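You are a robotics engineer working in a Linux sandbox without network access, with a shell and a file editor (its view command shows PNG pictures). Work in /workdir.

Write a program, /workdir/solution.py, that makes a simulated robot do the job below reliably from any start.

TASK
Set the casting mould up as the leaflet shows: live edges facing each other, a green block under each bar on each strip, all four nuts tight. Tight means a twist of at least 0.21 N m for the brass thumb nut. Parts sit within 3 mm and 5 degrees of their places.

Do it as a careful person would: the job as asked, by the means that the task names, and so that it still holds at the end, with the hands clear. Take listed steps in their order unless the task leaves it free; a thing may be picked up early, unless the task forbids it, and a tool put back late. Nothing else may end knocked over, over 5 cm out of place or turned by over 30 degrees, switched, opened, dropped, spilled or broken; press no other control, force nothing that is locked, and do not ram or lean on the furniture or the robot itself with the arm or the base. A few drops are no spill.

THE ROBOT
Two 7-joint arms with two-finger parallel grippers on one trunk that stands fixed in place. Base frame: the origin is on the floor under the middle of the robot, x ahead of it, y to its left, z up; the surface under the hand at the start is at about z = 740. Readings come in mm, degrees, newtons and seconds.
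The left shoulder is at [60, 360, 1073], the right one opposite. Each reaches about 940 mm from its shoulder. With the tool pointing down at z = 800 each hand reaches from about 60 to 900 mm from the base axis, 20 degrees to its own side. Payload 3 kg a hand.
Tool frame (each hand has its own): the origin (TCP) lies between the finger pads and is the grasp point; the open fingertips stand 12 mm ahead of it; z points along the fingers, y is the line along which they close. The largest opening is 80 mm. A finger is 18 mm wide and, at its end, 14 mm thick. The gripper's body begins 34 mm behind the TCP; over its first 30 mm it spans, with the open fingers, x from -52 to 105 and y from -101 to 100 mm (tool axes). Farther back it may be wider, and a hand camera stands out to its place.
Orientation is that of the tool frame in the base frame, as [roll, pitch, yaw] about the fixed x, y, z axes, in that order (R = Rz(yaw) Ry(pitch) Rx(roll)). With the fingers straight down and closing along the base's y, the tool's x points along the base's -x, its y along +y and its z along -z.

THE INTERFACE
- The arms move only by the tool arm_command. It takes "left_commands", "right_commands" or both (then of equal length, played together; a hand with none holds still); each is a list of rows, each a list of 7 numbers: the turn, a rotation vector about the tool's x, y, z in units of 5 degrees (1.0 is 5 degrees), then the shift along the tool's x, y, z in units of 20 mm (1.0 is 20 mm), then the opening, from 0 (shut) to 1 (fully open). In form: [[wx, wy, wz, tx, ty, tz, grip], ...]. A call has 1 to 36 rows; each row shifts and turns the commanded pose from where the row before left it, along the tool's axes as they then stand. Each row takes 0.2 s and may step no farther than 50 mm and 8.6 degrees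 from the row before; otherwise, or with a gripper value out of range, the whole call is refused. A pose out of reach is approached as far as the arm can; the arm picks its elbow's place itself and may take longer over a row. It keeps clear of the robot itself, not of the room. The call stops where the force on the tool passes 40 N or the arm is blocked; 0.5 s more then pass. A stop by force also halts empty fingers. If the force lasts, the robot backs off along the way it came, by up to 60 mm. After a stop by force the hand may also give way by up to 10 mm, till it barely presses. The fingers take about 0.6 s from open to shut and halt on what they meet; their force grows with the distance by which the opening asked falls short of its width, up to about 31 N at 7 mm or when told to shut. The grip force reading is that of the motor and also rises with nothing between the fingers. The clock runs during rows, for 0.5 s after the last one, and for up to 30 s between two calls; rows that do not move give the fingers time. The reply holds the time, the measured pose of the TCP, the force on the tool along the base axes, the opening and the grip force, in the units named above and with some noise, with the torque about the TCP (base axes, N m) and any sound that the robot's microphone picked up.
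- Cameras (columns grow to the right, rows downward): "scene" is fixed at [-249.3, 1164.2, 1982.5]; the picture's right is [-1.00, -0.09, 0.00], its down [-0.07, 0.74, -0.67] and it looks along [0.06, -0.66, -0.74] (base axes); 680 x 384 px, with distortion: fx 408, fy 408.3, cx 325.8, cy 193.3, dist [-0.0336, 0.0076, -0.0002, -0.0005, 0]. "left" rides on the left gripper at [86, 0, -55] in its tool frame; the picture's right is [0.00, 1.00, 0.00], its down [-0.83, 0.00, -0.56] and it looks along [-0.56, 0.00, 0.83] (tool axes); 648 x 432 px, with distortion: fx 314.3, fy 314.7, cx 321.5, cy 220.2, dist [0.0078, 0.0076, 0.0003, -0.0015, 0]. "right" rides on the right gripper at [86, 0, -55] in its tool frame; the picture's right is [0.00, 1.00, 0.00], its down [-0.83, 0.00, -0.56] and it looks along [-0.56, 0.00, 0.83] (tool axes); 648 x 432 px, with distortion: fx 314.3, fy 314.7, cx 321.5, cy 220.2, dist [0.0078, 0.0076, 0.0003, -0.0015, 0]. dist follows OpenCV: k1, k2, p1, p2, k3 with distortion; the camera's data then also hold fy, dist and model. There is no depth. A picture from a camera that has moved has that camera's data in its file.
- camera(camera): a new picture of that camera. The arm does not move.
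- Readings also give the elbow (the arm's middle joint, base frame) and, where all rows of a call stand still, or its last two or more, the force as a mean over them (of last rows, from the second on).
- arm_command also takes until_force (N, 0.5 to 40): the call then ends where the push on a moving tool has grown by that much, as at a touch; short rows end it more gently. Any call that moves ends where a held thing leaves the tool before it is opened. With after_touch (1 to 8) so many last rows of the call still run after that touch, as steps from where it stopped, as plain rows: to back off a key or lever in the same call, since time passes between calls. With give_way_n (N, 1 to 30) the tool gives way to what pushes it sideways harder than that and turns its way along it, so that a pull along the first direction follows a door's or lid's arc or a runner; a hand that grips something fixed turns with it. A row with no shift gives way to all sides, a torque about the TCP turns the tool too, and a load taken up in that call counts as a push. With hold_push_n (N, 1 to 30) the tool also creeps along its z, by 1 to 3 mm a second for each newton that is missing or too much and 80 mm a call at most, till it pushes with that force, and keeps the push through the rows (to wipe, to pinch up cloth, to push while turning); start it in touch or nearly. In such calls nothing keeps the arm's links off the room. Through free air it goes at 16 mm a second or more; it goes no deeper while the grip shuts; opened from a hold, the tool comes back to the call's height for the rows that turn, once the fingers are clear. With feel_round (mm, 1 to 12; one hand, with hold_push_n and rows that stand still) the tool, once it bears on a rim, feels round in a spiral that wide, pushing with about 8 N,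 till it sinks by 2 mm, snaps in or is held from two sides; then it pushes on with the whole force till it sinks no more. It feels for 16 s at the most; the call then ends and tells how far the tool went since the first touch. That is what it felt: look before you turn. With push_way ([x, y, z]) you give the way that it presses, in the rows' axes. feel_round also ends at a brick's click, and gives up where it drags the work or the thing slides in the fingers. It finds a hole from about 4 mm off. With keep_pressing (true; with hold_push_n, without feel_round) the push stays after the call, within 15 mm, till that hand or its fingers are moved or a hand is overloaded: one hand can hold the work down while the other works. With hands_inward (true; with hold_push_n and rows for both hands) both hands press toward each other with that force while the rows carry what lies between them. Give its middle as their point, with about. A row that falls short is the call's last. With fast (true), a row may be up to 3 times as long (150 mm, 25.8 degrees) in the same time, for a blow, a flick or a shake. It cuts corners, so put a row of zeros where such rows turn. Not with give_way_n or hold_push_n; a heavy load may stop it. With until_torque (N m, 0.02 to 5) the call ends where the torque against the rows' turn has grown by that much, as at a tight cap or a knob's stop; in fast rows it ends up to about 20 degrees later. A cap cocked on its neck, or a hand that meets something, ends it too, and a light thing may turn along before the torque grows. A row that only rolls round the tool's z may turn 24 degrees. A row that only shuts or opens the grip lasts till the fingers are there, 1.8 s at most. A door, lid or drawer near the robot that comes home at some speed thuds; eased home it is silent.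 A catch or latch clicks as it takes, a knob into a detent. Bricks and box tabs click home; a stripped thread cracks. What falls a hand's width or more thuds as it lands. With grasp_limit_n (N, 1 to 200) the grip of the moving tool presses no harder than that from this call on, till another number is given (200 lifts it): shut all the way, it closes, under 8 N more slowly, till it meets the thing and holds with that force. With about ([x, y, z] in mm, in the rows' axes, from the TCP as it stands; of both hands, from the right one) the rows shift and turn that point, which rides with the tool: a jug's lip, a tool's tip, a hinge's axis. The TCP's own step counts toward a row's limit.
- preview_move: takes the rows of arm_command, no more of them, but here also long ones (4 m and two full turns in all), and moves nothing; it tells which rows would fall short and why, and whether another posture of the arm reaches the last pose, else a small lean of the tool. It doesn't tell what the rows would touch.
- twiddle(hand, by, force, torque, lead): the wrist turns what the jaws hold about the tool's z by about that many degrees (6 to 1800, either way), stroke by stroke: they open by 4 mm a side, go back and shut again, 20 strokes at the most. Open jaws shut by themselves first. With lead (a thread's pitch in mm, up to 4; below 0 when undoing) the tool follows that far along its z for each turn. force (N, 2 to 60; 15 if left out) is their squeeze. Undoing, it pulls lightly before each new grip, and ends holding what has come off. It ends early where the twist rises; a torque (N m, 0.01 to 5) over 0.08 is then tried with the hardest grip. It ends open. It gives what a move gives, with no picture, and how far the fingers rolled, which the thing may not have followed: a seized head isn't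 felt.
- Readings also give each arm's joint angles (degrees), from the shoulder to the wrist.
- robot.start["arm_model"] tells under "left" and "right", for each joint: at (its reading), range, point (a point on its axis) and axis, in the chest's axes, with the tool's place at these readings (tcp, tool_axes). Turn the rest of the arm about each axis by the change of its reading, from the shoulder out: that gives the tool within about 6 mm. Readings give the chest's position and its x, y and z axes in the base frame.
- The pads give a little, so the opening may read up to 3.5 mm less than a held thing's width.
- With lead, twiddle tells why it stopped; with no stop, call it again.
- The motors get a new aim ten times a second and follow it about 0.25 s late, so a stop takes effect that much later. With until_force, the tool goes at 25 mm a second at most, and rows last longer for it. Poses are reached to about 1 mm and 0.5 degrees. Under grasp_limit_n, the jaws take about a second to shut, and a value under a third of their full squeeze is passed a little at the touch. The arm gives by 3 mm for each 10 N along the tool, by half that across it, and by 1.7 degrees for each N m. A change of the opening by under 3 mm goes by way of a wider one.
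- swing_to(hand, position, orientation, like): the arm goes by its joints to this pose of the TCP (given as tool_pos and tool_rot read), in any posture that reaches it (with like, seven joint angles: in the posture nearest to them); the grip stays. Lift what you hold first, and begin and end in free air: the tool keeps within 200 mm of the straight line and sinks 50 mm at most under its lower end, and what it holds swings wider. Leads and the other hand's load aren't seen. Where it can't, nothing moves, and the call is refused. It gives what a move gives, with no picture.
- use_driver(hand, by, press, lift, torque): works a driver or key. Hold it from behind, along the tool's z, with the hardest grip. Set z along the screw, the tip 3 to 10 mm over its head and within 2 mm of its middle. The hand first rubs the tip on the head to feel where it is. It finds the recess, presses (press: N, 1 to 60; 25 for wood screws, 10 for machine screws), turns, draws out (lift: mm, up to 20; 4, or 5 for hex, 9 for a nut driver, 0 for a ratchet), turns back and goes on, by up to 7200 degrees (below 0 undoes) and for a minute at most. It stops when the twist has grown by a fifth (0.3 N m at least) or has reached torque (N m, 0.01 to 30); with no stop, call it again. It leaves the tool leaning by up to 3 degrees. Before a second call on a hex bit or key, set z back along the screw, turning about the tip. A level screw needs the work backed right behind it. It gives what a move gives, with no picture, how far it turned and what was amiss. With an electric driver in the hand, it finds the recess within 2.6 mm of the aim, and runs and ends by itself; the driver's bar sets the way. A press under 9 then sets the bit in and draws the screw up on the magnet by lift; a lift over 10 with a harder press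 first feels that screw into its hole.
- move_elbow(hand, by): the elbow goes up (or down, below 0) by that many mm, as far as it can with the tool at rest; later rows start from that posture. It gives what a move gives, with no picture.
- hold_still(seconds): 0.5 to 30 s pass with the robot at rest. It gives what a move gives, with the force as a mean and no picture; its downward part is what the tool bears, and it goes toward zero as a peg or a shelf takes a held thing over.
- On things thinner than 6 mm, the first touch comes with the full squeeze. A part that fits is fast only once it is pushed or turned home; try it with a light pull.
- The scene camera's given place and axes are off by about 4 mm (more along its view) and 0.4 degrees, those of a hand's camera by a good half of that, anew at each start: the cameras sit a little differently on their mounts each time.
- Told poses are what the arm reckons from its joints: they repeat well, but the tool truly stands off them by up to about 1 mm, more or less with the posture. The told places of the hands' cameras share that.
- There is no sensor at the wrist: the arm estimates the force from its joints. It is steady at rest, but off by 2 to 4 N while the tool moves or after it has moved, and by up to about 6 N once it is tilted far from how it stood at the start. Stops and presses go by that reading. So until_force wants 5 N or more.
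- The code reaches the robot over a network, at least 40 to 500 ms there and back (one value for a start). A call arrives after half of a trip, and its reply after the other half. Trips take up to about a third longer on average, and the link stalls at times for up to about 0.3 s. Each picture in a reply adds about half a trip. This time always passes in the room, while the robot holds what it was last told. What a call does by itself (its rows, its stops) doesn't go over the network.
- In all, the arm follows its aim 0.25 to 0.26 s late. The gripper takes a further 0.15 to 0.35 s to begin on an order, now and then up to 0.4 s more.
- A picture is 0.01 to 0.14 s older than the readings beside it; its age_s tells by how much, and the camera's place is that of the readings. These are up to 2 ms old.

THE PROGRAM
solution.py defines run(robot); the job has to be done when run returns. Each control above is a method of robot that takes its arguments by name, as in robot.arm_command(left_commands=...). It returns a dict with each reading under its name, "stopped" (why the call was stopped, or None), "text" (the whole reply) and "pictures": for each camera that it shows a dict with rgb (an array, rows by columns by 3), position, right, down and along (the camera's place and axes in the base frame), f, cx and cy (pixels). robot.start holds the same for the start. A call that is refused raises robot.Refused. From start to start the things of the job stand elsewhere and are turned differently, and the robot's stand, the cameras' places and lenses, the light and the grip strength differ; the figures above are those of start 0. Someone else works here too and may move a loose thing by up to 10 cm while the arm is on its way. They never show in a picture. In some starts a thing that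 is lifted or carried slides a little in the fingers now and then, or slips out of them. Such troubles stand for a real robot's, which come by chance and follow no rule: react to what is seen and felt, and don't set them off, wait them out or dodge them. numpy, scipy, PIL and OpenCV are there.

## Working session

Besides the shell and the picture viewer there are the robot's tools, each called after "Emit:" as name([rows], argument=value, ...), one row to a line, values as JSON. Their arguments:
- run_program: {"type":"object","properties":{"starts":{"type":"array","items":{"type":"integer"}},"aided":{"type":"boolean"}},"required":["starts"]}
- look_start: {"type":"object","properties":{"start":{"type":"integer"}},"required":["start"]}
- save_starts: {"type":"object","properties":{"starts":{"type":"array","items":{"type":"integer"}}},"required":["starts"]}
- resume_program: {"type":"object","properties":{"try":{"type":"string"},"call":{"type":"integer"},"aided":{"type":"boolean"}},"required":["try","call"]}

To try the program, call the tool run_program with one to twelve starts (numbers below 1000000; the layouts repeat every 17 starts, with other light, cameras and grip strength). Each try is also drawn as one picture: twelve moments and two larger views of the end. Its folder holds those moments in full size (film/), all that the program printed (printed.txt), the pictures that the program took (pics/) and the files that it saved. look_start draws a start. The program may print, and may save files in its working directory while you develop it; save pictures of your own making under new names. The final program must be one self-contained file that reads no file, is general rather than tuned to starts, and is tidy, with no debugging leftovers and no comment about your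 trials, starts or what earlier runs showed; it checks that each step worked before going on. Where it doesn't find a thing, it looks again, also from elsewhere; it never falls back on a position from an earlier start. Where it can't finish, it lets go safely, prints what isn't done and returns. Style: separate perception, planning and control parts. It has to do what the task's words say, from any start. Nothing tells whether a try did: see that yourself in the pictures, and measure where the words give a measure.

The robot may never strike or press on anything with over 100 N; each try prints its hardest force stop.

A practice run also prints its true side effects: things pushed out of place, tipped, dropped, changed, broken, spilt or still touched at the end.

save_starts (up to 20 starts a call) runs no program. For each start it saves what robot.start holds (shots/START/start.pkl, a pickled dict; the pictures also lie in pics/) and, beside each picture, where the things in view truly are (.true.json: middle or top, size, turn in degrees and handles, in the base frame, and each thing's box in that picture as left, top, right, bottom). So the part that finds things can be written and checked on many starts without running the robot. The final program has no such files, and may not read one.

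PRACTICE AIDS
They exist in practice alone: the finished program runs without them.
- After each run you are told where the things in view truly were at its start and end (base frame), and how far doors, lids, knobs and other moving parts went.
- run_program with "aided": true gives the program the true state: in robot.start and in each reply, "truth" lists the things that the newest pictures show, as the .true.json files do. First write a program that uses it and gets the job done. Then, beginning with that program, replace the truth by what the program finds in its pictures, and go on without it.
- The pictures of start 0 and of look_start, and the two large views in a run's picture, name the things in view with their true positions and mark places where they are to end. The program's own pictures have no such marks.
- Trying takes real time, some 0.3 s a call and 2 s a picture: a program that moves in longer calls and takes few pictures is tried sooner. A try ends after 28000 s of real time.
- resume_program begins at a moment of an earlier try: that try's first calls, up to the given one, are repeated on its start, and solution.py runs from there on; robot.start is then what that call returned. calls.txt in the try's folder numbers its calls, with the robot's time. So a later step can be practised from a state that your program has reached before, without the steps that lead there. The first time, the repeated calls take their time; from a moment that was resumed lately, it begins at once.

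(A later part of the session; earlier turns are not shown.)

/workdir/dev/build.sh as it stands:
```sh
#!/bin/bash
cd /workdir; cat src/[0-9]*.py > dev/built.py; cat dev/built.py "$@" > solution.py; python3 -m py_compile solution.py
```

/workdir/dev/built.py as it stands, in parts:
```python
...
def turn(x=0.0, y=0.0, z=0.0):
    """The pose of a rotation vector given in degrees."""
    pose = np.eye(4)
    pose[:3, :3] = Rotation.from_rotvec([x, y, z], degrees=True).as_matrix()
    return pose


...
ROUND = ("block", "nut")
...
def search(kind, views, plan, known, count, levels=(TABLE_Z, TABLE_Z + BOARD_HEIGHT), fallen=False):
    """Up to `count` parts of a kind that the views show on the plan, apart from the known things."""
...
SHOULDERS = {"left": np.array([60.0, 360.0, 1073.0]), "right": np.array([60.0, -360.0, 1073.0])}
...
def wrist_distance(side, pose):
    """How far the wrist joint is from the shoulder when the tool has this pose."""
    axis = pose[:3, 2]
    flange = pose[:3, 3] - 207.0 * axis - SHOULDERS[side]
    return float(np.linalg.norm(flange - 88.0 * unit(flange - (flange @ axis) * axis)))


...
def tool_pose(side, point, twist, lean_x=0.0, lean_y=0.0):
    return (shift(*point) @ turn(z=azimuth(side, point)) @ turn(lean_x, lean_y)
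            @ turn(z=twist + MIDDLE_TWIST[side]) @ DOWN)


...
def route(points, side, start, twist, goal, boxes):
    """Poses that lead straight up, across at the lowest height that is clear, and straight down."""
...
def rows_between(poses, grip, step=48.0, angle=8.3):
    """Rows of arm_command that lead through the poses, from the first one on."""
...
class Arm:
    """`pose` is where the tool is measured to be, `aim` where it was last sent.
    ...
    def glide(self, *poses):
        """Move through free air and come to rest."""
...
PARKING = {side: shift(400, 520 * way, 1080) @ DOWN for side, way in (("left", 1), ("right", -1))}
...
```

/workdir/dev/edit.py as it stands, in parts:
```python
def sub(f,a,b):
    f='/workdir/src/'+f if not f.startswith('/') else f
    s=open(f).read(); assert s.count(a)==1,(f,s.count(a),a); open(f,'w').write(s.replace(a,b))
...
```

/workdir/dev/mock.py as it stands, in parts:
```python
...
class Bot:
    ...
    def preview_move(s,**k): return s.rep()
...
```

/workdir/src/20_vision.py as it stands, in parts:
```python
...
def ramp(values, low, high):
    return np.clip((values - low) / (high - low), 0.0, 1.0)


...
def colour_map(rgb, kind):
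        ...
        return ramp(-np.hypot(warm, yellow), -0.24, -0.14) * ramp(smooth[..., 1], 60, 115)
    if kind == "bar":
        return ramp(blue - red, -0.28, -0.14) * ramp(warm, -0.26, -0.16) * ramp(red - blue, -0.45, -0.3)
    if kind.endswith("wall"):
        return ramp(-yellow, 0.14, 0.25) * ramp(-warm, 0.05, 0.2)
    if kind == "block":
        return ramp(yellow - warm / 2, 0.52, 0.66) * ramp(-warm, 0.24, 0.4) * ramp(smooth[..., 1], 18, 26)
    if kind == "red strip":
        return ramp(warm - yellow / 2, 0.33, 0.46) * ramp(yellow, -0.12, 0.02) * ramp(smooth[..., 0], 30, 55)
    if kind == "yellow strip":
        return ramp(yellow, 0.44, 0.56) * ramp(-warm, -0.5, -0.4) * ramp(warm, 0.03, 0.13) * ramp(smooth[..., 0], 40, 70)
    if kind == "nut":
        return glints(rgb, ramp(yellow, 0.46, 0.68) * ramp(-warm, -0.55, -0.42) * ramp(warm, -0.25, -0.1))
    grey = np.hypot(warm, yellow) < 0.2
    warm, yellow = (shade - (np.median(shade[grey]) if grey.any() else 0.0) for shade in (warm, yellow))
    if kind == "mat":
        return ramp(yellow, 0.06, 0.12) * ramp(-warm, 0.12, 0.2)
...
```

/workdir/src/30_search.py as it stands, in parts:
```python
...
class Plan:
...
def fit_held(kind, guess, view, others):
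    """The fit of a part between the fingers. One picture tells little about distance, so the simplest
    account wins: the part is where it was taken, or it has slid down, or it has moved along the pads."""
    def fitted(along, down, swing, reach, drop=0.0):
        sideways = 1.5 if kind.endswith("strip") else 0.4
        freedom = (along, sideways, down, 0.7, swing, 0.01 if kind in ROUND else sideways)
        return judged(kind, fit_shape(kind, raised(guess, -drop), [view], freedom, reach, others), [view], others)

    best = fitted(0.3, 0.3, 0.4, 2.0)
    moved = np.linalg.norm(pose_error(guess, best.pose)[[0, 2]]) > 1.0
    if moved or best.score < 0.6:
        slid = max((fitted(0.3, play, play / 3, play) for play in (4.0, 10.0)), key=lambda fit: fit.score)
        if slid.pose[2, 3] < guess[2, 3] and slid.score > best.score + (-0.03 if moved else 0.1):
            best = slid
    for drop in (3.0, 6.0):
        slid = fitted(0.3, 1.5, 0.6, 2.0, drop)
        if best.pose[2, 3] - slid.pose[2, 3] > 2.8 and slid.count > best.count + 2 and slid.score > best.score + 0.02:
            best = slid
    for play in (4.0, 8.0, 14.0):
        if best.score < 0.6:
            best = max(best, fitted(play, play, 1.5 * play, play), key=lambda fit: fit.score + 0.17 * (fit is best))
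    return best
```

```bash
cd /workdir && cat src/70_job.py; cat dev/log.py; cat dev/brief.sh dev/edit.py
```

```text
# ======================================================================================
# The job
# ======================================================================================

MOST_TROUBLES, MOST_ATTEMPTS = 16, 60


class Job:
    def __init__(self, robot):
        self.place = Workplace(robot)
        self.scene = self.place.scene
        self.handler = Handler(self.place)
        self.mishaps = (Trouble, robot.Refused)

    def candidates(self, slots):
        kinds = {slot.kind for slot in slots}
        return [part for part in self.scene.parts if not part.slot and part.kind in kinds]

    def choose(self, slots):
        """The next transfer, planned on a close look at its part."""
        scene = self.scene
        if not self.candidates(slots):
            self.place.look_everywhere()
        transfer = plan_next(scene, self.candidates(slots), slots)
        for _ in range(2):
            if transfer:
                self.handler.look_closely(transfer)
                part, side = transfer.part, transfer.side
                transfer = plan_next(scene, [part], slots, [side]) or plan_next(scene, [part], slots)
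                if transfer and transfer.side == side:
                    return transfer
        if not transfer:
            scene.refused.clear()
            for part in self.candidates(slots):
                self.place.look_again(part)
            raise Trouble(f"there is no way to take a {slots[0].kind}")
        return transfer

    def advance(self, slots):
        """Bring one part to one of the slots, or to a spot from which it can go there."""
        transfer = self.choose(slots)
        arm, goal = self.place.arms[transfer.side], transfer.goal
        self.handler.pick(transfer)
        while goal and goal.relay:
            arm = self.handler.hand_over(arm, goal)
            goal = plan_onward(self.scene, arm.side, arm.load, arm.hold, slots)
        if not goal:
            raise Trouble(f"there is no way on for a {arm.load.kind}")
        (self.handler.seat if goal.slot else self.handler.put_down)(arm, goal)

    def recover(self):
        """Get the hands free and clear after a trouble."""
        for arm in sorted(self.place.arms.values(), key=lambda arm: bool(arm.load)):
            other = self.place.arms[OTHER_SIDE[arm.side]]
            if arm.load:
                arm.move(arm.aim)
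            if other.load and distance(arm.pose, other.pose) < 260:
                self.handler.withdraw(arm)
            elif arm.load and arm.holds_width(arm.hold.width):
                self.set_aside(arm)
            elif arm.load or arm.aim[2, 3] < 900:
                if arm.load:
                    arm.load.lost = True
                self.handler.let_go(arm)
            arm.load, arm.grip = None, 1.0

    def set_aside(self, arm):
        """Put the held part on a free spot or, failing that, on what is under it."""
        part = arm.load
        for _ in range(2):
            try:
                if lowest(part.kind, part.pose) < 850:
                    arm.move(within_reach(arm.side, raised(arm.aim, 850 - lowest(part.kind, part.pose))), step=20.0)
                goal = arm.holds_width(arm.hold.width) and plan_put_down(self.scene, arm.side, part, arm.hold)
                if goal:
                    return self.handler.put_down(arm, goal)
            except Trouble as trouble:
                print(trouble)
        if arm.holds_width(arm.hold.width):
            arm.lower(raised(arm.aim, TABLE_Z - lowest(part.kind, part.pose)))
        part.lost = True
        self.handler.let_go(arm)

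    def work_on(self, number):
        """Do the next thing for a step of the leaflet; returns the number of the step to go on with."""
        scene, step = self.scene, STEPS[number]
        if scene.base_lost:
            self.place.find_base_again()
        for part in [part for part in scene.parts if part.lost]:
            self.place.find_again(part)
        for part in scene.parts:
            if not part.slot and scene.stud_of(part) in scene.open_slots(STEPS[-1]):
                part.slot = scene.stud_of(part)
        due = [nut for nut in scene.loose_nuts() if scene.is_due(nut)]
        if due:
            self.handler.resume_nut(due[0])
        elif scene.open_slots(step):
            self.advance(scene.open_slots(step))
        else:
            self.place.inspect()
            return next((i for i, earlier in enumerate(STEPS) if scene.unfinished(earlier)), len(STEPS))
        return number

    def assemble(self):
        number, troubles = 0, 0
        for _ in range(MOST_ATTEMPTS):
            try:
                number = self.work_on(number)
            except self.mishaps as trouble:
                print(trouble)
                troubles += 1
                with contextlib.suppress(*self.mishaps):
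                    self.recover()
            if number == len(STEPS) or troubles > MOST_TROUBLES:
                return

    def finish(self):
        """Leave the hands empty and clear, and tell how things stand."""
        with contextlib.suppress(*self.mishaps):
            self.recover()
        for arm in self.place.arms.values():
            with contextlib.suppress(*self.mishaps):
                self.place.park(arm)
        undone = [slot.kind for step in STEPS for slot in self.scene.unfinished(step)]
        if undone:
            print("Not done, still to be placed or tightened:", ", ".join(undone))
        else:
            print("The mould is set up and all four nuts are tight.")


def run(robot):
    job = Job(robot)
    try:
        job.place.explore()
        job.assemble()
    except job.mishaps as trouble:
        print(trouble)
    job.finish()

# ---- development logging ----
import time as _time, traceback as _tb, pickle as _pk, zlib as _zl, base64 as _b64
np.set_printoptions(precision=1,suppress=True,linewidth=220)
MOST_TROUBLES=7
_CAP=[1300,1800]
_S={'t':0.0,'n':0,'text':'','truth':None,'fits':[],'joints':[],'state':None}
_KN={'brass thumb nut':'nut','hold-down bar':'bar','long mould wall':'long wall','short mould wall':'short wall','mould base':'base','pressure block':'block','red live-edge strip':'red strip','yellow live-edge strip':'yellow strip'}
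def _p(*a): print(f"[{_S['n']}|{_S['t']:.0f}]",*a,flush=True)
class _Robot:
    def __init__(s,r): s._r=r; s.start=r.start; s.Refused=r.Refused
    def __getattr__(s,name):
        def call(**k):
            if _S['n']>_CAP[0] or _S['t']>_CAP[1]: raise RuntimeError('dev cap')
            o=getattr(s._r,name)(**k); _S['n']+=1; _S['t']=o.get('t',_S['t']); _S['text']=o.get('text','')
            if name=='camera': _S['truth']=o.get('truth')
            if 'heard' in _S['text']: _p('HEARD',[l for l in _S['text'].split('\n') if 'heard' in l])
            if name=='preview_move' and 'every row is in reach' not in _S['text']: _p('PREVIEW',_S['text'][:250])
            if name=='swing_to': _p('SWING',k['hand'],o.get(k['hand']+'_joint angles'))
            if name=='arm_command':
                h='left' if 'left_commands' in k else 'right'
                _S['joints'].append((_S['n'],h,o[h+'_tool_pos'],o[h+'_tool_rot'],o[h+'_joint angles']))
                if 'out of reach' in _S['text']: _p('SHORT',[l[50:220] for l in _S['text'].split('\n') if 'out of reach' in l],o[h+'_joint angles'])
                if o.get('stopped') and not ('until_force' in k or 'until_torque' in k): _p('STOP',o['stopped'])
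            return o
        return call
def _wrap(owner,name,after):
    f=owner[name] if isinstance(owner,dict) else getattr(owner,name)
    def g(*a,**k):
        pre=after(None,a,k,True) ; r=f(*a,**k)
        try: after(r,a,k,pre)
        except Exception as e: _p('LOGERR',name,repr(e)[:100])
        return r
    if isinstance(owner,dict): owner[name]=g
    else: setattr(owner,name,g)
def _post(fn): return lambda r,a,k,pre: None if pre is True else fn(r,*a,**k)
def _ps(P): return f"{P[:3,3]} h{heading(P):.1f} t{tilt(P):.1f}"
def _true(kind,P,frame=None):
    c=[t for t in _S['truth'] or [] if _KN.get(t['name'])==kind]
    if not c: return ''
    t=min(c,key=lambda t:np.linalg.norm(t['centre']-P[:3,3])); d=P[:3,3]-t['centre']
    if kind=='base': d[2]+=29
    if frame is not None: d=frame[:3,:3].T@d
    return f" ERR{d} t{t['tilt']}"
def _keep(what,kind,g,views,others,r):
    _S['fits'].append(dict(n=_S['n'],what=what,kind=kind,guess=g,others=list(others),fit=r and r.pose,score=r and r.score,truth=_S['truth'],
        views=[dict(told=v.told,tool=v.tool,opening=v.opening,correction=v.mount.correction) for v in views]))
_G=globals()
def _confirm(r,kind,g,v,o):
    _keep('confirm',kind,g,v,o,r)
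    if not r or not _S.get('inspecting'): _p(' confirm',kind,'NONE '+_ps(g) if r is None else f"{_ps(r.pose)} s{r.score:.2f} d{pose_error(g,r.pose)}"+_true(kind,r.pose))
_wrap(_G,'confirm',_post(_confirm))
def _held(r,kind,g,v,o):
    _keep('held',kind,g,[v],o,r)
    _p(' held',kind,f"s{r.score:.2f} n{r.count} d(tool){pose_error(v.tool,r.pose)[:3]-pose_error(v.tool,g)[:3]} rot{pose_error(g,r.pose)[3:]} in tool {(inverse(v.tool)@r.pose)[:3,3]}"+_true(kind,r.pose,v.tool))
_wrap(_G,'fit_held',_post(_held))
_wrap(Workplace,'inspect',lambda r,a,k,pre:_S.update(inspecting=pre is True))
_wrap(_G,'sits_right',_post(lambda r,B,p:_p(' sits',p.kind,r,(inverse(B)@p.pose)[:3,3],f"h{heading(inverse(B)@p.pose):.1f} t{tilt(p.pose):.1f}")))
_wrap(_G,'plan_next',_post(lambda r,*a:r and _p('plan',r.part.kind,_ps(r.part.pose),r.side,f"c{r.cost:.0f} hold{r.hold.pose[:3,3]} p{r.hold.pitch:.0f} tw{twist_and_lean(r.side,r.grasp)} ->",'slot' if r.goal.slot else 'RELAY' if r.goal.relay else 'STAGE',r.goal.pose[:3,3])))
_wrap(_G,'plan_onward',_post(lambda r,*a:_p('onward',r and ('slot' if r.slot else 'RELAY' if r.relay else 'STAGE',r.pose[:3,3]))))
_wrap(_G,'search',_post(lambda r,k,*a,**kw:len(a)>4 and a[5] and _p(' search',k,[f"{_ps(f.pose)} r{lying_roll(k,f.pose)} s{f.score:.2f}"+_true(k,f.pose) for f in r])))
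_wrap(Arm,'take',_post(lambda r,s,p,P,h:_p('  take',s.side,s.hold.pose[:3,3],'planned',h.pose[:3,3],'J',s.joints)))
_wrap(Scene,'move_base',lambda r,a,k,pre: a[0].base.copy() if pre is True else distance(pre,a[1])>0.7 and _p(' base',_ps(a[1]),'d',pose_error(pre,a[1])[[0,1,2,5]],_true('base',a[1])))
_wrap(Workplace,'calibrate',_post(lambda r,s,arm:_p('cal',arm.side,r,_ps(s.scene.base),pose_error(np.eye(4),arm.mount.correction))))
_wrap(Workplace,'find_missing',_post(lambda r,s,*a,**k:_p('missing',dict(s.scene.missing()))))
_wrap(Arm,'lower',_post(lambda r,s,g,**k:_p(f'  lower gap {r:.1f} xy',(s.pose-g)[:2,3],'F',s.force,'T',s.torque*10,(s.stopped or '')[:18])))
_wrap(Arm,'press_along',_post(lambda r,s,g,f:_p('  press',(s.pose-g)[:3,3],'F',s.force,'T',s.torque*10,(s.stopped or '')[:60])))
_wrap(Arm,'roll',_post(lambda r,s,a,pace=23,**k:pace<20 and _p(f'  roll {a:.0f} tw {s.twist:.0f}/{s.wound:.0f} z {s.pose[2,3]:.1f} w {s.width:.1f} F',s.force,f'Tz {s.torque[2]:.2f}',(s.stopped or '')[:18])))
_wrap(Arm,'close',_post(lambda r,s,*a:_p(f'  close w {s.width:.1f} F',s.force,f'Tz {s.torque[2]:.2f}')))
_SLOTS=[s for st in STEPS for s in st]
def _dump(job):
    sc=job.scene; b=dict(vars(sc.bench)); b['plan']=(sc.bench.plan.cell,)
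    st=dict(base=sc.base,bench=b,parts=[(p.kind,p.pose,p.slot and _SLOTS.index(p.slot),p.tight,p.run_down) for p in sc.parts],n=_S['n'],
        arms={h:(a.aim,a.grip,a.mount.correction) for h,a in job.place.arms.items()})
    open(f"state_{_S['n']:04d}.bin",'wb').write(_zl.compress(_pk.dumps(st)))
    open('fits.pkl','wb').write(_pk.dumps((_S['fits'],_S['joints'])))
_wrap(Job,'work_on',lambda r,a,k,pre:_dump(a[0]) if pre is True else None)
def _restore(place):
    st=_pk.loads(_zl.decompress(_b64.b64decode(_S['state']))); sc=place.scene; sc.base=st['base']; _S['n']=st['n']
    sc.bench=Bench.__new__(Bench); vars(sc.bench).update(st['bench']); sc.bench.plan=Plan(*BENCH_AREA,st['bench']['plan'][0])
    sc.parts=[Part(k,P,None if i is None else _SLOTS[i],tight=t,run_down=bool(r and r[0])) for k,P,i,t,*r in st['parts']]
    for h,(aim,grip,c) in st['arms'].items():
        a=place.arms[h]; a.aim,a.grip=aim,grip; a.mount.correction=c; a.mount.calibrated=True
_run=run
def run(robot):
    if _S['state']: Workplace.explore=_restore
    try: _run(_Robot(robot))
    except Exception: print(_tb.format_exc()[-1500:])
    open('fits.pkl','wb').write(_pk.dumps((_S['fits'],_S['joints'])))
    _p('END')
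    print(' '*1900)
#!/bin/bash
# prints only the remarkable lines of a run's log
cut -c1-${W:-180} /workdir/runs/$1/printed.txt | grep -v '^ *$' | grep -v -e ' close ' -e ' take ' -e ' sits .* True' -e 'lower gap -\?[01]\.' -e '\]  base ' -e 'held .* s0\.[6-9].*ERR\[ *-\?[01]\.[0-9 ] *-\?[01]\.[0-9 ] *-\?[01]\.' -e 'confirm .* s0\.[6-9]' -e '-> slot' -e '^.*\] cal ' -e 'confirm block NONE' | awk '/ press /{n++; next} {if(n)print "   ("n" presses)"; n=0; print}'
def sub(f,a,b):
    f='/workdir/src/'+f if not f.startswith('/') else f
    s=open(f).read(); assert s.count(a)==1,(f,s.count(a),a); open(f,'w').write(s.replace(a,b))
def between(f,a,b,new):
    """replace from the start of a up to the start of b (b=None: to the end)"""
    f='/workdir/src/'+f if not f.startswith('/') else f
    s=open(f).read(); assert s.count(a)==1,(f,s.count(a),a); i=s.index(a); j=len(s) if b is None else s.index(b,i+1)
    open(f,'w').write(s[:i]+new+s[j:])
```

```bash
cd /workdir && cat dev/t7.py; cat dev/fits.py; cat dev/tdet.py; cat dev/tplan.py; ls runs | tail -30; cat dev/short1.py dev/drop.py | head -60
```

```text
from fits import *
import collections
np.set_printoptions(precision=1)
D=collections.defaultdict(list)
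for run in sys.argv[1:]:
    F,V,_=records(run); prev=None
    for r in F:
        if r['what']!='held' or r['n']>600: continue
        vs=V(r)
        if not vs: continue
        v=vs[0]; k=r['kind']
        g=v.tool@prev[1] if prev and r['n']==prev[0]+2 else r['guess']
        f=fit_held(k,g,v,r['others']); prev=(r['n'],inverse(v.tool)@f.pose)
        c=[t for t in r['truth'] or [] if KN.get(t['name'])==k]
        def err(P): return v.tool[:3,:3].T@(P[:3,3]-min(c,key=lambda t:np.linalg.norm(t['centre']-P[:3,3]))['centre']) if c else np.zeros(3)
        D[k].append((err(g),err(r['fit']),err(f.pose)))
        if np.abs(err(f.pose)).max()>1.7 or f.score<0.5: print(run,r['n'],k,f'{f.score:.2f}','guess',err(g),'old',err(r['fit']),'new',err(f.pose),pose_error(g,f.pose)[3:])
for k,d in D.items():
    d=np.array(d); print(k,len(d),*[f'{n} mean {d[:,i].mean(0)} sd {d[:,i].std(0)}' for i,n in ((1,'old'),(2,'new'))])
from data import *
import pickle
def records(run):
    fits,joints=pickle.load(open(f'/workdir/runs/{run}/fits.pkl','rb'))
    files=[f for f in sorted(glob.glob(f'/workdir/runs/{run}/pics/*.json')) if 'scene' not in f and 'true' not in f and os.path.exists(f[:-5]+'.png')]
    pos=np.array([json.load(open(f))['position'] for f in files]); num=np.array([int(os.path.basename(f).split('_')[0]) for f in files])
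    def views(r):
        out=[]
        for v in r['views']:
            d=np.linalg.norm(pos-v['told'][:3,3],axis=1); c=np.where(d<0.01)[0]
            if not len(c): return None
            i=c[np.argmin(np.abs(num[c]-1.36*r['n']))]
            w=View(load(files[i][:-5]+'.png'),v['tool'],v['opening'],Mount(v['correction'],True)); w.file=files[i]; out.append(w)
        return out
    return fits,views,joints
import sys,pickle,time
from data import *
cal=pickle.load(open('/workdir/dev/cal.pkl','rb'))
COUNT={'long wall':2,'short wall':2,'red strip':1,'yellow strip':1,'bar':2,'block':4,'nut':4}
def one(s):
    vs,m,T=survey(s); sv=vs[:8]; out=[]
    t=time.time()
    plan=Plan((180,-660),(1020,860),5.0)
    b=search('base',sv,plan,[],2,levels=(TABLE_Z,))
    tb=[P for k,P,_ in T if k=='base'][0]
    out.append(f'== {s} base '+' '.join(f'{distance(f.pose,tb):.1f}/{f.score:.2f}' for f in b)+f' t={time.time()-t:.1f}')
    for h in m: m[h].correction=cal[s][h]; m[h].calibrated=True
    known=[('base',b[0].pose)]
    plan=Plan((180,-660),(1020,860),3.0)
    for k,n in COUNT.items():
        t=time.time()
        fs=search(k,sv,plan,known,n+EXTRA)
        line=f'  {k:12s} t={time.time()-t:.1f} '
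        for i,f in enumerate(fs):
            c=[(distance(f.pose,P),wrap(heading(f.pose)-heading(P),360 if k in('long wall','red strip','yellow strip') else 180),tl) for kk,P,tl in T if kk==k]
            d,a,tl=min(c) if c else (999,0,0)
            line+=('|| ' if i==n else '| ')+(f'{f.score:.2f} d{d:.1f} '+(f'a{a:.0f} ' if k not in ROUND else '') if d<30 else f'{f.score:.2f} @{f.pose[:3,3].round()} ')+(f't{tilt(f.pose):.0f}/{tl} ' if max(tl*(d<30),tilt(f.pose))>4 else '')
        if len(fs)<n: line+=' MISSING'
        known+=[(k,f.pose) for f in fs[:n]]
        out.append(line)
    pickle.dump(known,open(f'/tmp/known{s}.pkl','wb'))
    return '\n'.join(out)
EXTRA=1
if __name__=='__main__':
    from multiprocessing import Pool
    ss=[int(a) for a in sys.argv[1:]] or sorted(SURV)
    with Pool(2) as p:
        for o in p.imap(one,ss): print(o,flush=True)
from show import *
import time
from multiprocessing import Pool
def scene_of(s):
    vs,T,known=prep(s); sc=Scene(); B=known[0][1]
    if B[0,1]<0: B=B@turn(z=180)
    B[2,3]=758; sc.base=B; sc.parts=[Part(k,P) for k,P in known[1:]]; sc.bench=Bench(vs[:8],Plan((180,-660),(1100,860),4.0),known)
    for p in sc.parts:
        p.pose=sc.grounded(p.kind,p.pose)
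    return sc
def one(s):
    sc=scene_of(s); out=[f'== {s} base {sc.base[:3,3]} {heading(sc.base):.0f}']
    for step in STEPS:
        for it in range(9):
            slots=sc.open_slots(step)
            if not slots: break
            parts=[p for p in sc.parts if not p.slot and p.kind in [x.kind for x in slots]]
            t=time.time(); tr=plan_next(sc,parts,slots); t=time.time()-t
            if not tr:
                out.append(f'  NO PLAN {[(p.kind,p.pose[:3,3].round(),round(tilt(p.pose))) for p in parts]} {t:.1f}s')
                for x in slots:
                    p=[p for p in parts if not p.slot and p.kind==x.kind]
                    if p: p[0].slot=x; p[0].pose=sc.base@x.pose
                break
            a=twist_and_lean(tr.side,tr.grasp); b=twist_and_lean(tr.side,tr.goal.pose@tr.hold.pose)
            if tr.cost>LIM or not tr.goal.slot or t>3:
                out.append(f'  {tr.part.kind:12s} {tr.part.pose[:3,3].round()} t{tilt(tr.part.pose):.0f} {tr.side:5s} hold {tr.hold.pose[:3,3].round()} p{tr.hold.pitch:.0f} c {tr.hold.cost:.0f}+{tr.source.cost:.0f}+{tr.goal.cost:.0f} play {tr.source.opening-tr.hold.width:.0f} {a.round()} {b.round()} '+('' if tr.goal.slot else f'STAGE {tr.goal.pose[:3,3].round()} t{tilt(tr.goal.pose):.0f}')+f' {t:.1f}s')
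            tr.part.slot=tr.goal.slot; tr.part.pose=tr.goal.pose if tr.goal.slot else upright(tr.goal.pose)
            if not tr.goal.slot: tr.part.pose=raised(tr.part.pose,lowest(tr.part.kind,tr.goal.pose)-lowest(tr.part.kind,tr.part.pose))
    return '\n'.join(out)
LIM=22
if __name__=='__main__':
    print(CAMERA.round(2))
    with Pool(2) as p:
        for o in p.imap(one,[int(a) for a in sys.argv[1:]] or range(1,17)): print(o,flush=True)
015_start1
016_start1
017_start1
018_start1
019_start1
019_start2
019_start3
019_start9
020_start3
021_start1
021_start2
021_start3
021_start9
022_start12
022_start3
022_start5
022_start8
023_start3
024_start1
024_start2
024_start6
024_start9
025_start1
025_start2
025_start6
025_start9
026_start0
026_start10
026_start13
026_start6
_ALL=list(STEPS); STEPS[:]=[[_ALL[1][0]],[_ALL[2][0]],[_ALL[0][1]]]
Scene.stud_of=lambda s,p:None
Workplace.inspect=lambda s:None
MOST_TROUBLES=6; _CAP[:]=[520,620]
_cands=Job.candidates
Job.candidates=lambda s,slots:[p for p in _cands(s,slots) if lying_roll(p.kind,p.pose)] or _cands(s,slots)

# ---- injected drops ----
import random as _rd
_DROPS={'long wall':(20,),'short wall':(20,),'red strip':(53,)}
_seat=Handler.seat
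def _dropping(self,arm,goal):
    k=arm.load.kind
    if _DROPS.get(k):
        roll=_DROPS[k][0]; _DROPS[k]=_DROPS[k][1:]
        rng=_rd.Random(int(self.scene.base[0,3])+len(k)+len(_DROPS[k]))
        tool=goal.pose@arm.hold.pose
        for i in range(40):
            u=rng.uniform(*_SHARE); P=arm.aim.copy(); P[:2,3]+=u*(tool-P)[:2,3]; P[2,3]=850+roll*0.9
            P=P@turn(x=roll*rng.choice((-1,1)))
            if i>20: P=turn(z=rng.uniform(-60,60))@P; P[:2,3]=(arm.aim+u*(tool-arm.aim))[:2,3]; P[2,3]=860+roll*0.9
            far=min(np.abs(transform(inverse(self.scene.base)@P@inverse(arm.hold.pose),SHAPES[k].skin)[:,:2]).__sub__((145,95)).max(axis=1))
            if far>(45 if i<30 else 0) and reach_cost(self.scene,arm.side,P)<99 and self.place.try_travel(arm,P):
                part=arm.load; _p('DROP',k,_ps(part.pose)); arm.open_to(60); arm.move(arm.aim,rest=3); arm.close(); arm.load=part; _S['empty']=1
                raise Trouble('injected drop')
    return _seat(self,arm,goal)
Handler.seat=_dropping
_SHARE=(0.0,0.45)
```

```bash
cd /workdir && W=230 dev/brief.sh 026_start6 | grep -v ' roll ' | head -120
```

```text
[48|52] missing {'block': 1}
[74|97] missing {}
[122|176]  sits red strip False [  1.9 -30.3  11.3] h-179.9 t2.1
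a red strip doesn't sit right
[136|195]  held red strip s0.26 n15 d(tool)[15.4  1.7 26.3] rot[-0.3 -2.2  3.8] in tool [-5.8  4.4 40.5] ERR[  4.    3.9 -63.7] t0
a red strip is not in the fingers as it should be
[137|196] STOP stopped in row 1 (left hand): the held thing left the tool; the commanded pose is now the measured one
[148|207]  search red strip ['[415.5  47.2 769.3] h172.4 t3.0 r0 s0.78 ERR[ 0.5  0.2 -0.7] t0']
[148|207] missing {}
[164|241]  held red strip s0.90 n38 d(tool)[-0.  -0.4  0.1] rot[-0.1  0.  -0.1] in tool [-21.8   3.3  15. ] ERR[-2.   0.2  1.1] t3
[210|295]  held long wall s0.75 n30 d(tool)[-0.   0.3  4.9] rot[ 0.4 -0.1 -0.1] in tool [ 0.3  0.2 28.5] ERR[-1.8  0.8  2.4] t0
[212|297]  held long wall s0.74 n29 d(tool)[-0.  -0.  -0.2] rot[-0.  -0.4 -0.2] in tool [ 0.3  0.2 28.3] ERR[-1.1  0.4  2.1] t0
[257|357] HEARD ['heard: thud']
[257|357] STOP stopped in row 9 (left hand): the held thing left the tool; the commanded pose is now the measured one
the left arm was stopped: stopped in row 9 (left hand): the held thing left the tool; the commanded pose is now the measured one
[269|370]  search short wall ['[536.9 475.5 771.6] h88.4 t5.1 r0 s0.78 ERR[ 0.9 -0.5 -1.4] t5']
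[269|370] missing {}
[287|400]   lower gap 4.7 xy [0.5 0.1] F [-1.1  0.6  0.4] T [ 0.  -1.3 -1.9] stopped in row 25 
   (1 presses)
[354|489]  held block s0.56 n18 d(tool)[-0.3  0.5 -0.4] rot[-0.   0.4  0. ] in tool [-0.4  0.5  8.8] ERR[-0.4  0.5 -0.4] t0
[356|490]  held block s0.76 n24 d(tool)[-7.  -0.1  8.6] rot[ 0.   9.5 -0. ] in tool [-7.4  0.3 17.4] ERR[-6.7  0.8  7.6] t0
[358|493]   lower gap 7.4 xy [0.4 0.2] F [-0.1 -1.1  3.2] T [2.3 0.  0.5] stopped in row 5 (
[375|514]  held block s0.56 n19 d(tool)[-0.2  0.5 -0.3] rot[0.1 0.3 0. ] in tool [0.  0.5 9.5] ERR[-0.1  0.6 -1.3] t0
[377|516]  held block s0.37 n14 d(tool)[-0.  -0.1 -0.1] rot[0.  0.2 0. ] in tool [0.  0.4 9.4] ERR[ 0.2  1.3 -0.8] t0
[387|527]  sits block False [-53.8  27.6  34.4] h-90.0 t1.1
a block doesn't sit right
[401|544]  held block s0.59 n18 d(tool)[-0.3  0.4 -0.4] rot[0.  0.3 0. ] in tool [-0.   0.3  9. ] ERR[-0.7  1.  -0.4] t0
[403|545]  held block s0.76 n25 d(tool)[-9.7 -0.2 11.8] rot[ 0.  11.8  0. ] in tool [-9.7  0.2 20.8] ERR[-9.7  1.2 10.4] t0
[405|548]   lower gap 6.5 xy [-0.2  0.2] F [-0.6 -2.3  2.6] T [ 3.3 -3.3  0.4] stopped in row 5 (
[414|556]  sits block False [-54.4  22.1  35.5] h-179.7 t90.4
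a block doesn't sit right
[414|556] plan block [394.8 113.6 793.9] h158.5 t90.4 left c50 hold[-8.7  0.   5. ] p60 tw[-29.4  28.5   7.9] -> STAGE [548.  188.  755.3]
[420|569] plan block [394.3 113.6 794.5] h158.5 t91.8 left c50 hold[-8.7  0.   5. ] p60 tw[-29.5  27.2   7.5] -> STAGE [548.  188.  755.3]
[428|587]   lower gap 2.8 xy [ 0.1 -1. ] F [-0.6  0.9  2.3] T [2.3 0.3 2.2] stopped in row 8 (
[432|597] SWING left [0.6, -4.0, 17.9, 124.8, 1.6, 58.9, 17.5]
[446|614]  held block s0.78 n30 d(tool)[-9.1  0.3 10.8] rot[-0.  12.4  0. ] in tool [-9.5  0.3 21. ] ERR[-9.6  0.3 10.1] t0
[448|616]  held block s0.37 n16 d(tool)[ 0. -0. -0.] rot[-0.1  0.1 -0. ] in tool [-9.5  0.3 21. ] ERR[-9.4  0.8 10.2] t13
[450|619]   lower gap 6.8 xy [ 0.5 -0. ] F [-2.1 -0.6  2.6] T [ 2.5 -2.6  1.5] stopped in row 8 (
a block doesn't sit right
a block is not where it was
[476|647]  search block ['[391.8 112.3 793.7] h159.5 t90.3 r0 s0.87 ERR[ 0.8 -0.7 -0.3] t91']
[476|647] missing {}
[476|647] plan block [391.8 112.3 793.7] h159.5 t90.3 left c50 hold[-8.7  0.   5. ] p60 tw[-28.1  28.4   8.7] -> STAGE [548.  188.  755.3]
[482|660] plan block [391.7 112.3 794.4] h159.6 t90.8 left c50 hold[-8.7  0.   5. ] p60 tw[-28.   28.    8.6] -> STAGE [548.  188.  755.3]
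[490|676]   lower gap 2.6 xy [ 0.5 -0.8] F [ 1.4 -2.   2.4] T [ 3.9 -0.3 -1.2] stopped in row 8 (
[506|695]  held block s0.54 n18 d(tool)[ 0.   0.3 -0.1] rot[ 0.2  0.3 -0. ] in tool [-0.8  0.3 10.1] ERR[-0.1  0.8 -0.5] t0
[508|696]  held block s0.53 n20 d(tool)[ 0.1  0.4 -0.1] rot[0.  0.2 0. ] in tool [-0.7  0.7 10. ] ERR[-0.1  1.1 -0.6] t1
[536|737]   lower gap 2.5 xy [-0.1  0.1] F [-0.7 -1.4 -0.2] T [ 0.3 -0.1 -1.7] stopped in row 20 
[562|770]  confirm yellow strip NONE [446.8 100.  768.8] h-22.0 t0.3
[562|770]  sits bar False [54.  -0.2 54.1] h90.0 t3.9
a bar doesn't sit right
[580|800]   lower gap 9.1 xy [0.4 0.5] F [1.1 0.2 1.1] T [-1.4 -0.8  0.5] stopped in row 18 
   (1 presses)
[590|811]  confirm yellow strip NONE [448.  100.1 769.6] h-21.9 t0.2
[630|922] SWING right [1.8, -28.7, -24.2, 146.8, -13.1, 60.7, -13.2]
[639|937]   lower gap 4.8 xy [1.  0.8] F [-1.3  0.3 -2.2] T [ 0.6 -0.1 -0.1] stopped in row 10 
the hand met something on its way down to a nut
[701|1078] STOP stopped in row 14 (left hand): the force on the tool passed its limit at 40 N (the readings are from after the stop); the commanded pose is now the measured one
the fingers have lost a nut on its stud
[725|1112] plan nut [274.  438.6 747.8] h45.0 t2.4 left c23 hold[1.6 0.  8.3] p15 tw[47.3 -0.6 15. ] -> STAGE [564.  184.  747.5]
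[729|1122] PREVIEW left hand would fall short: row 6 (row 6: the arm would meet the robot's body; short by 42.0 mm and 11.0 degrees; another posture of the arm reaches the last pose)
the left arm has no way to its goal
[731|1124] plan nut [274.  438.6 747.8] h45.0 t2.4 left c23 hold[1.6 0.  8.3] p15 tw[25.   5.1 14.1] -> STAGE [564.  184.  747.5]
[735|1130] PREVIEW left hand would fall short: row 5 (row 5: the arm would meet the robot's body; short by 43.0 mm and 11.0 degrees; another posture of the arm reaches the last pose)
the left arm has no way to its goal
[737|1132] plan nut [406.6 256.4 750.6] h33.3 t35.9 left c25 hold[-5.2  0.  11.6] p30 tw[-26.1   5.6   1.9] -> STAGE [ 488.  -160.   756.5]
[743|1142] plan nut [407.  255.2 751. ] h31.2 t39.9 left c27 hold[-5.2  0.  11.6] p30 tw[-28.4   9.4   2.8] -> STAGE [ 488.  -160.   756.5]
[750|1158] SWING left [1.9, -30.7, 14.1, 149.7, 8.0, 60.6, 10.2]
[753|1164]   lower gap 3.8 xy [-0.2 -1.1] F [-0.9 -0.7  0.1] T [ 0.1 -1.6  0.9] stopped in row 10 
[759|1178] SWING right [1.5, -28.9, -24.0, 146.9, -12.9, 60.5, -13.2]
[795|1272] plan nut [274.  438.6 747.8] h45.0 t2.4 left c29 hold[-2.7  0.  12.6] p15 tw[-132.7   -0.6   15. ] -> STAGE [ 384.  -160.   756.5]
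[801|1285] PREVIEW left hand would fall short: row 2 (row 2: the arm would meet the robot's body; short by 38.0 mm and 9.0 degrees; another posture of the arm reaches the last pose)
the left arm has no way to its goal
Not done, still to be placed or tightened: nut, nut
[807|1293] END
```

```bash
cd /workdir/dev && cat t17.py && ./build.sh dev/log.py && python t17.py 026_start6 354 356 403 446 508 377
```

```text
from fits import *
run=sys.argv[1]; F,V,_=records(run); ims=[]
for n in map(int,sys.argv[2:]):
    for r in F:
        if r['n']==n and (r['what']=='held' or len(ims)<6):
            vs=V(r); P=r['fit'] if r['fit'] is not None else r['guess']
            print(n,r['what'],r['kind'],r['score'],np.round(colour_agreement(r['kind'],P,vs,r['others']),2),vs[0].file[-14:])
            ims.append(overlay(vs[-1],[(r['kind'],P)],1))
            if os.environ.get('COL'): ims.append(np.dstack([vs[-1].colour(r['kind'])*255]*3).astype(np.uint8))
            break
sheet(ims,2)
354 held block 0.5618889456017887 [0.79 0.  ] /392_left.json
356 held block 0.7556284849975337 [0.94 0.  ] /394_left.json
403 held block 0.7646208958566122 [0.95 0.01] /443_left.json
446 held block 0.7762640821213292 [0.94 0.01] /488_left.json
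508 held block 0.5306377680484907 [0.78 0.21] /552_left.json
377 held block 0.3724897100763817 [0.77 0.19] /416_left.json
```

View /tmp/m0.png

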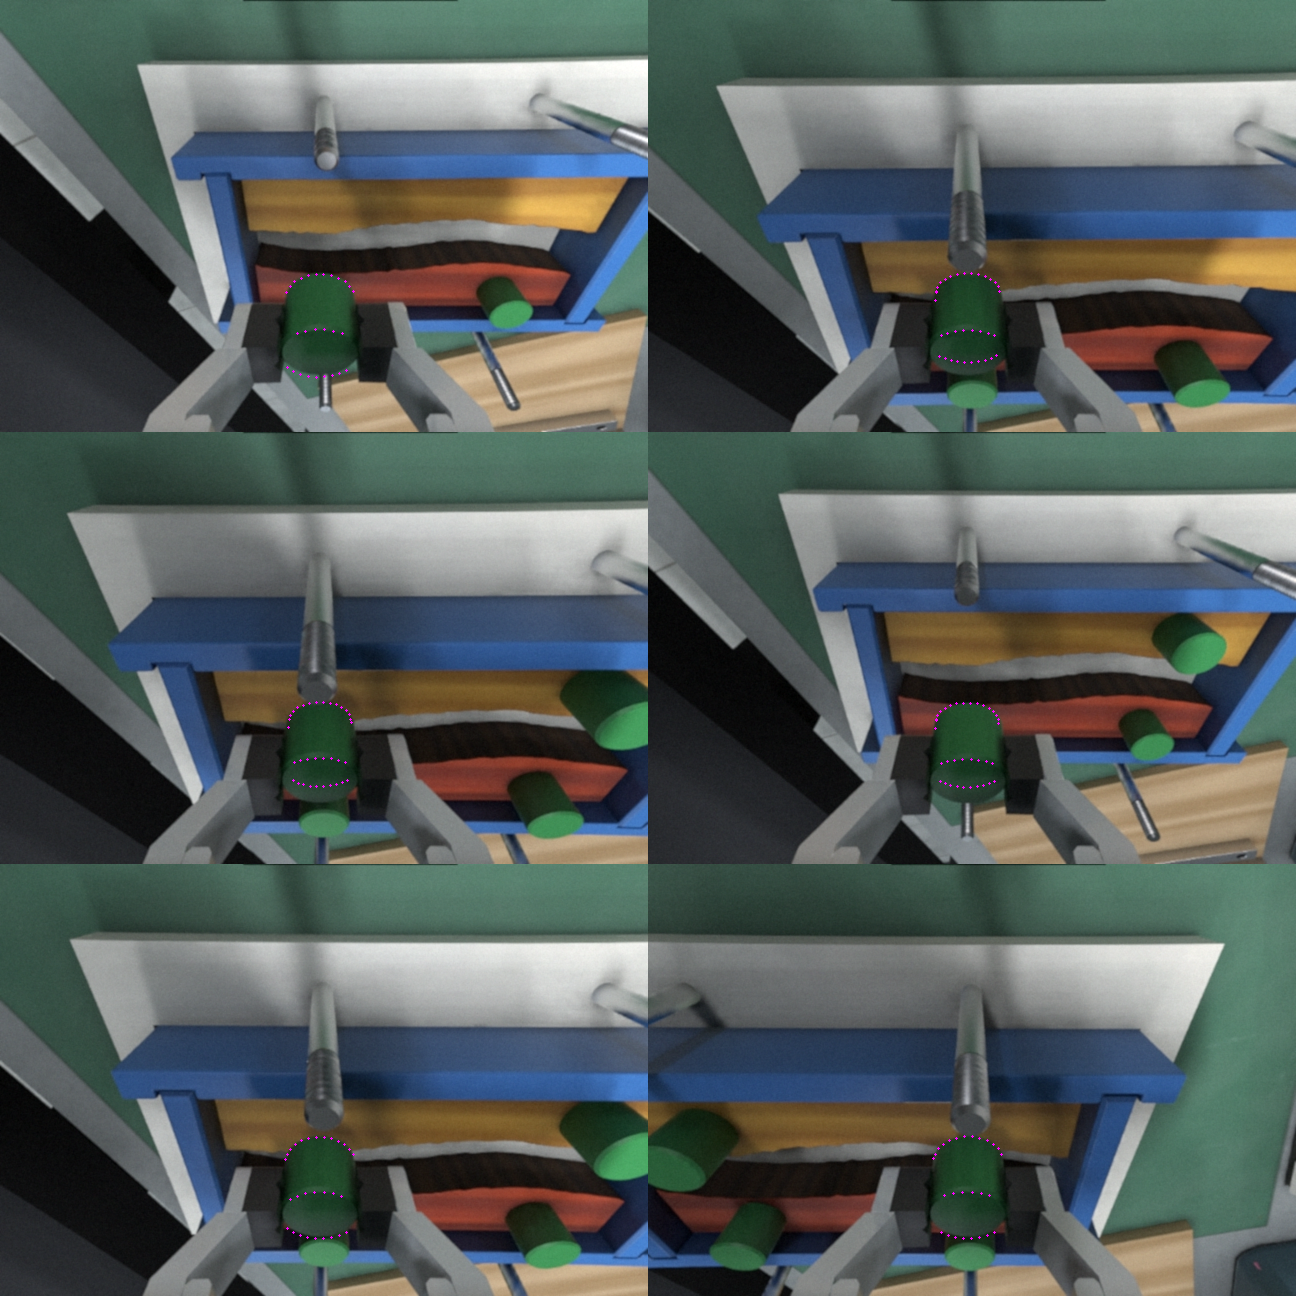

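```bash
cd /workdir/dev && python - <<'E'
from edit import *
sub('30_search.py','''        if best.score < 0.6:
            best = max(best, fitted(play''','''        if best.score < (0.25 if kind in ROUND else 0.6):
            best = max(best, fitted(play''')
sub('20_vision.py','ramp(smooth[..., 0], 30, 55)','ramp(smooth[..., 0], 18, 36)')
E
./build.sh dev/log.py; sed -i "s/ or r\['n'\]>600//; s/f'{f.score:.2f}','guess'/f's{f.score:.2f} sup{f.support:.2f}','guess'/" t7.py; time python t7.py 026_start0 026_start6 026_start13 026_start10 2>&1 | tail -70
```

```text
026_start0 346 block s0.46 sup0.46 guess [-0.1 -0.3  1.4] old [-0.2 -0.2  1.4] new [-0.2 -0.2  1.4] [ 0.1 -0.2 -0. ]
026_start0 560 nut s0.85 sup0.85 guess [-103.2  -43.2  -32.1] old [-103.1  -42.9  -31.9] new [-103.1  -42.9  -31.9] [-0.1  0.4  0. ]
026_start6 110 yellow strip s0.68 sup0.69 guess [-1.5  0.6 -0.1] old [-1.8  0.3 -0.1] new [-1.8  0.3 -0.1] [ 0.5  0.1 -0.4]
026_start6 136 red strip s0.03 sup0.15 guess [-11.3   2.2 -90. ] old [  4.    3.9 -63.7] new [-11.3   2.4 -83.9] [ 0.   0.1 -0.5]
026_start6 164 red strip s0.90 sup0.90 guess [-2.   0.5  1. ] old [-2.   0.2  1.1] new [-2.   0.2  1.1] [-0.1  0.1 -0.1]
026_start6 188 long wall s0.75 sup0.76 guess [-1.8  0.5  0.1] old [-1.8  0.9  0.6] new [-1.8  0.9  0.6] [-0.4 -0.6 -0. ]
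026_start6 190 long wall s0.76 sup0.76 guess [-1.9  0.5  0.4] old [-1.9  0.2  0.4] new [-1.9  0.2  0.4] [0.3 0.2 0.1]
026_start6 210 long wall s0.75 sup0.75 guess [-1.8  0.5 -2.5] old [-1.8  0.8  2.4] new [-1.8  0.8  2.4] [ 0.4 -0.1 -0.1]
026_start6 212 long wall s0.74 sup0.74 guess [-1.1  0.4  2.3] old [-1.1  0.4  2.1] new [-1.1  0.4  2.1] [-0.  -0.4 -0.2]
026_start6 356 block s0.37 sup0.51 guess [ 0.3  0.9 -1. ] old [-6.7  0.8  7.6] new [ 0.6  0.8 -0.9] [-0.   0.2 -0. ]
026_start6 377 block s0.37 sup0.51 guess [ 0.2  1.3 -0.7] old [ 0.2  1.3 -0.8] new [ 0.2  1.3 -0.8] [0.  0.2 0. ]
026_start6 403 block s0.37 sup0.51 guess [ 0.   1.4 -1.4] old [-9.7  1.2 10.4] new [ 0.3  1.3 -1.2] [0.1 0.  0. ]
026_start6 448 block s0.25 sup0.46 guess [-0.2  1.1 -0.6] old [-9.4  0.8 10.2] new [-0.2  0.7 -0.7] [-0.2  0.2  0. ]
026_start13 489 nut s0.85 sup0.85 guess [-110.2   -0.2  -31.1] old [-110.2   -0.2  -30.8] new [-110.2   -0.2  -30.8] [-0.2  0.4  0. ]
red strip 18 old mean [-0.1  0.3 -2.9] sd [ 1.2  0.9 14.7] new mean [-1.   0.3 -4. ] sd [ 2.6  0.6 19.4]
yellow strip 8 old mean [-0.3  0.2  0.2] sd [0.9 0.3 0.4] new mean [-0.3  0.2  0.2] sd [0.9 0.3 0.4]
long wall 12 old mean [-0.7  0.3  0.8] sd [0.9 0.4 0.7] new mean [-0.7  0.3  0.8] sd [0.9 0.4 0.7]
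short wall 12 old mean [-0.3  0.7  0.6] sd [0.4 0.5 0.5] new mean [-0.3  0.7  0.6] sd [0.4 0.5 0.5]
block 36 old mean [-1.3  0.4  1.4] sd [2.8 0.5 3.1] new mean [ 0.1  0.4 -0. ] sd [0.4 0.5 0.7]
bar 7 old mean [-0.7  0.1  0.4] sd [0.5 0.5 0.2] new mean [-0.7  0.1  0.4] sd [0.5 0.5 0.2]
nut 11 old mean [-19.2  -3.9  -5.6] sd [41.2 12.3 12.1] new mean [-19.2  -3.9  -5.6] sd [41.2 12.3 12.1]
real	0m8.301s
user	0m7.116s
sys	0m0.552s
```

```bash
cd /workdir/dev && cat > reach_exp.py <<'E'

import re as _re
def run(robot):
    arms={s:Arm(robot,s) for s in SHOULDERS}
    for side,way in (('left',1),('right',-1)):
        a=arms[side]; S=SHOULDERS[side]
        start=tool_pose(side,(430,360*way,950),0)
        a.glide(*route(np.zeros((0,3)),side,a.aim,a.twist,start,a.boxes))
        print(side,a.joints)
        combos=[(az,ly,0,tw,z) for az in (-60,-30,0,30) for ly in (0,15,30) for tw in (-120,-40,40,120) for z in (756,)]
        combos+=[(az,ly,0,tw,z) for az in (-30,20) for ly in (0,15,30) for tw in (-90,0,90) for z in (820,900)]
        combos+=[(az,15,lx,0,756) for az in (-30,20) for lx in (-15,15)]
        if side=='right': combos=combos[::4]
        for az,ly,lx,tw,z in combos:
            d=turn(z=az*way)[:3,0]
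            P=[tool_pose(side,np.r_[(S+r*d)[:2],z],tw,lx,-ly*SG) for r in range(340,99,-10)]
            lead=[tool_pose(side,np.r_[(S+360*d)[:2],950],tw*k,lx*k,-ly*SG*k) for k in (0.33,0.66,1)]
            rows=rows_between([a.aim,*lead,*P],1.0,400.0,90.0)
            t=robot.preview_move(**{side+'_commands':rows})['text']
            m=_re.search(r'row (\d+): ([^;]*)',t)
            if m:
                i=int(m.group(1))-1-(len(rows)-len(P))
                print(side,az,ly,lx,tw,z,'fails at r',340-10*i,'W %.0f'%wrist_distance(side,P[max(i,0)]),m.group(2)[:40])
            else: print(side,az,ly,lx,tw,z,'ok',t[:60])
        a.glide(*route(np.zeros((0,3)),side,a.aim,a.twist,PARKING[side],a.boxes))
SG=-1
E
python - <<'E'
import sys; sys.path.insert(0,'/workdir/dev')
from built import *
for ly in (-15,0,15): 
    P=tool_pose('left',(274,439,756),0,0,ly); print(ly,P[:3,2].round(2),wrist_distance('left',P))
E
./build.sh dev/reach_exp.py
```

```text
-15 [ 0.24  0.09 -0.97] 166.04076258441472
0 [ 0.  0. -1.] 178.13632159382624
15 [-0.24 -0.09 -0.97] 218.11755248868732
```

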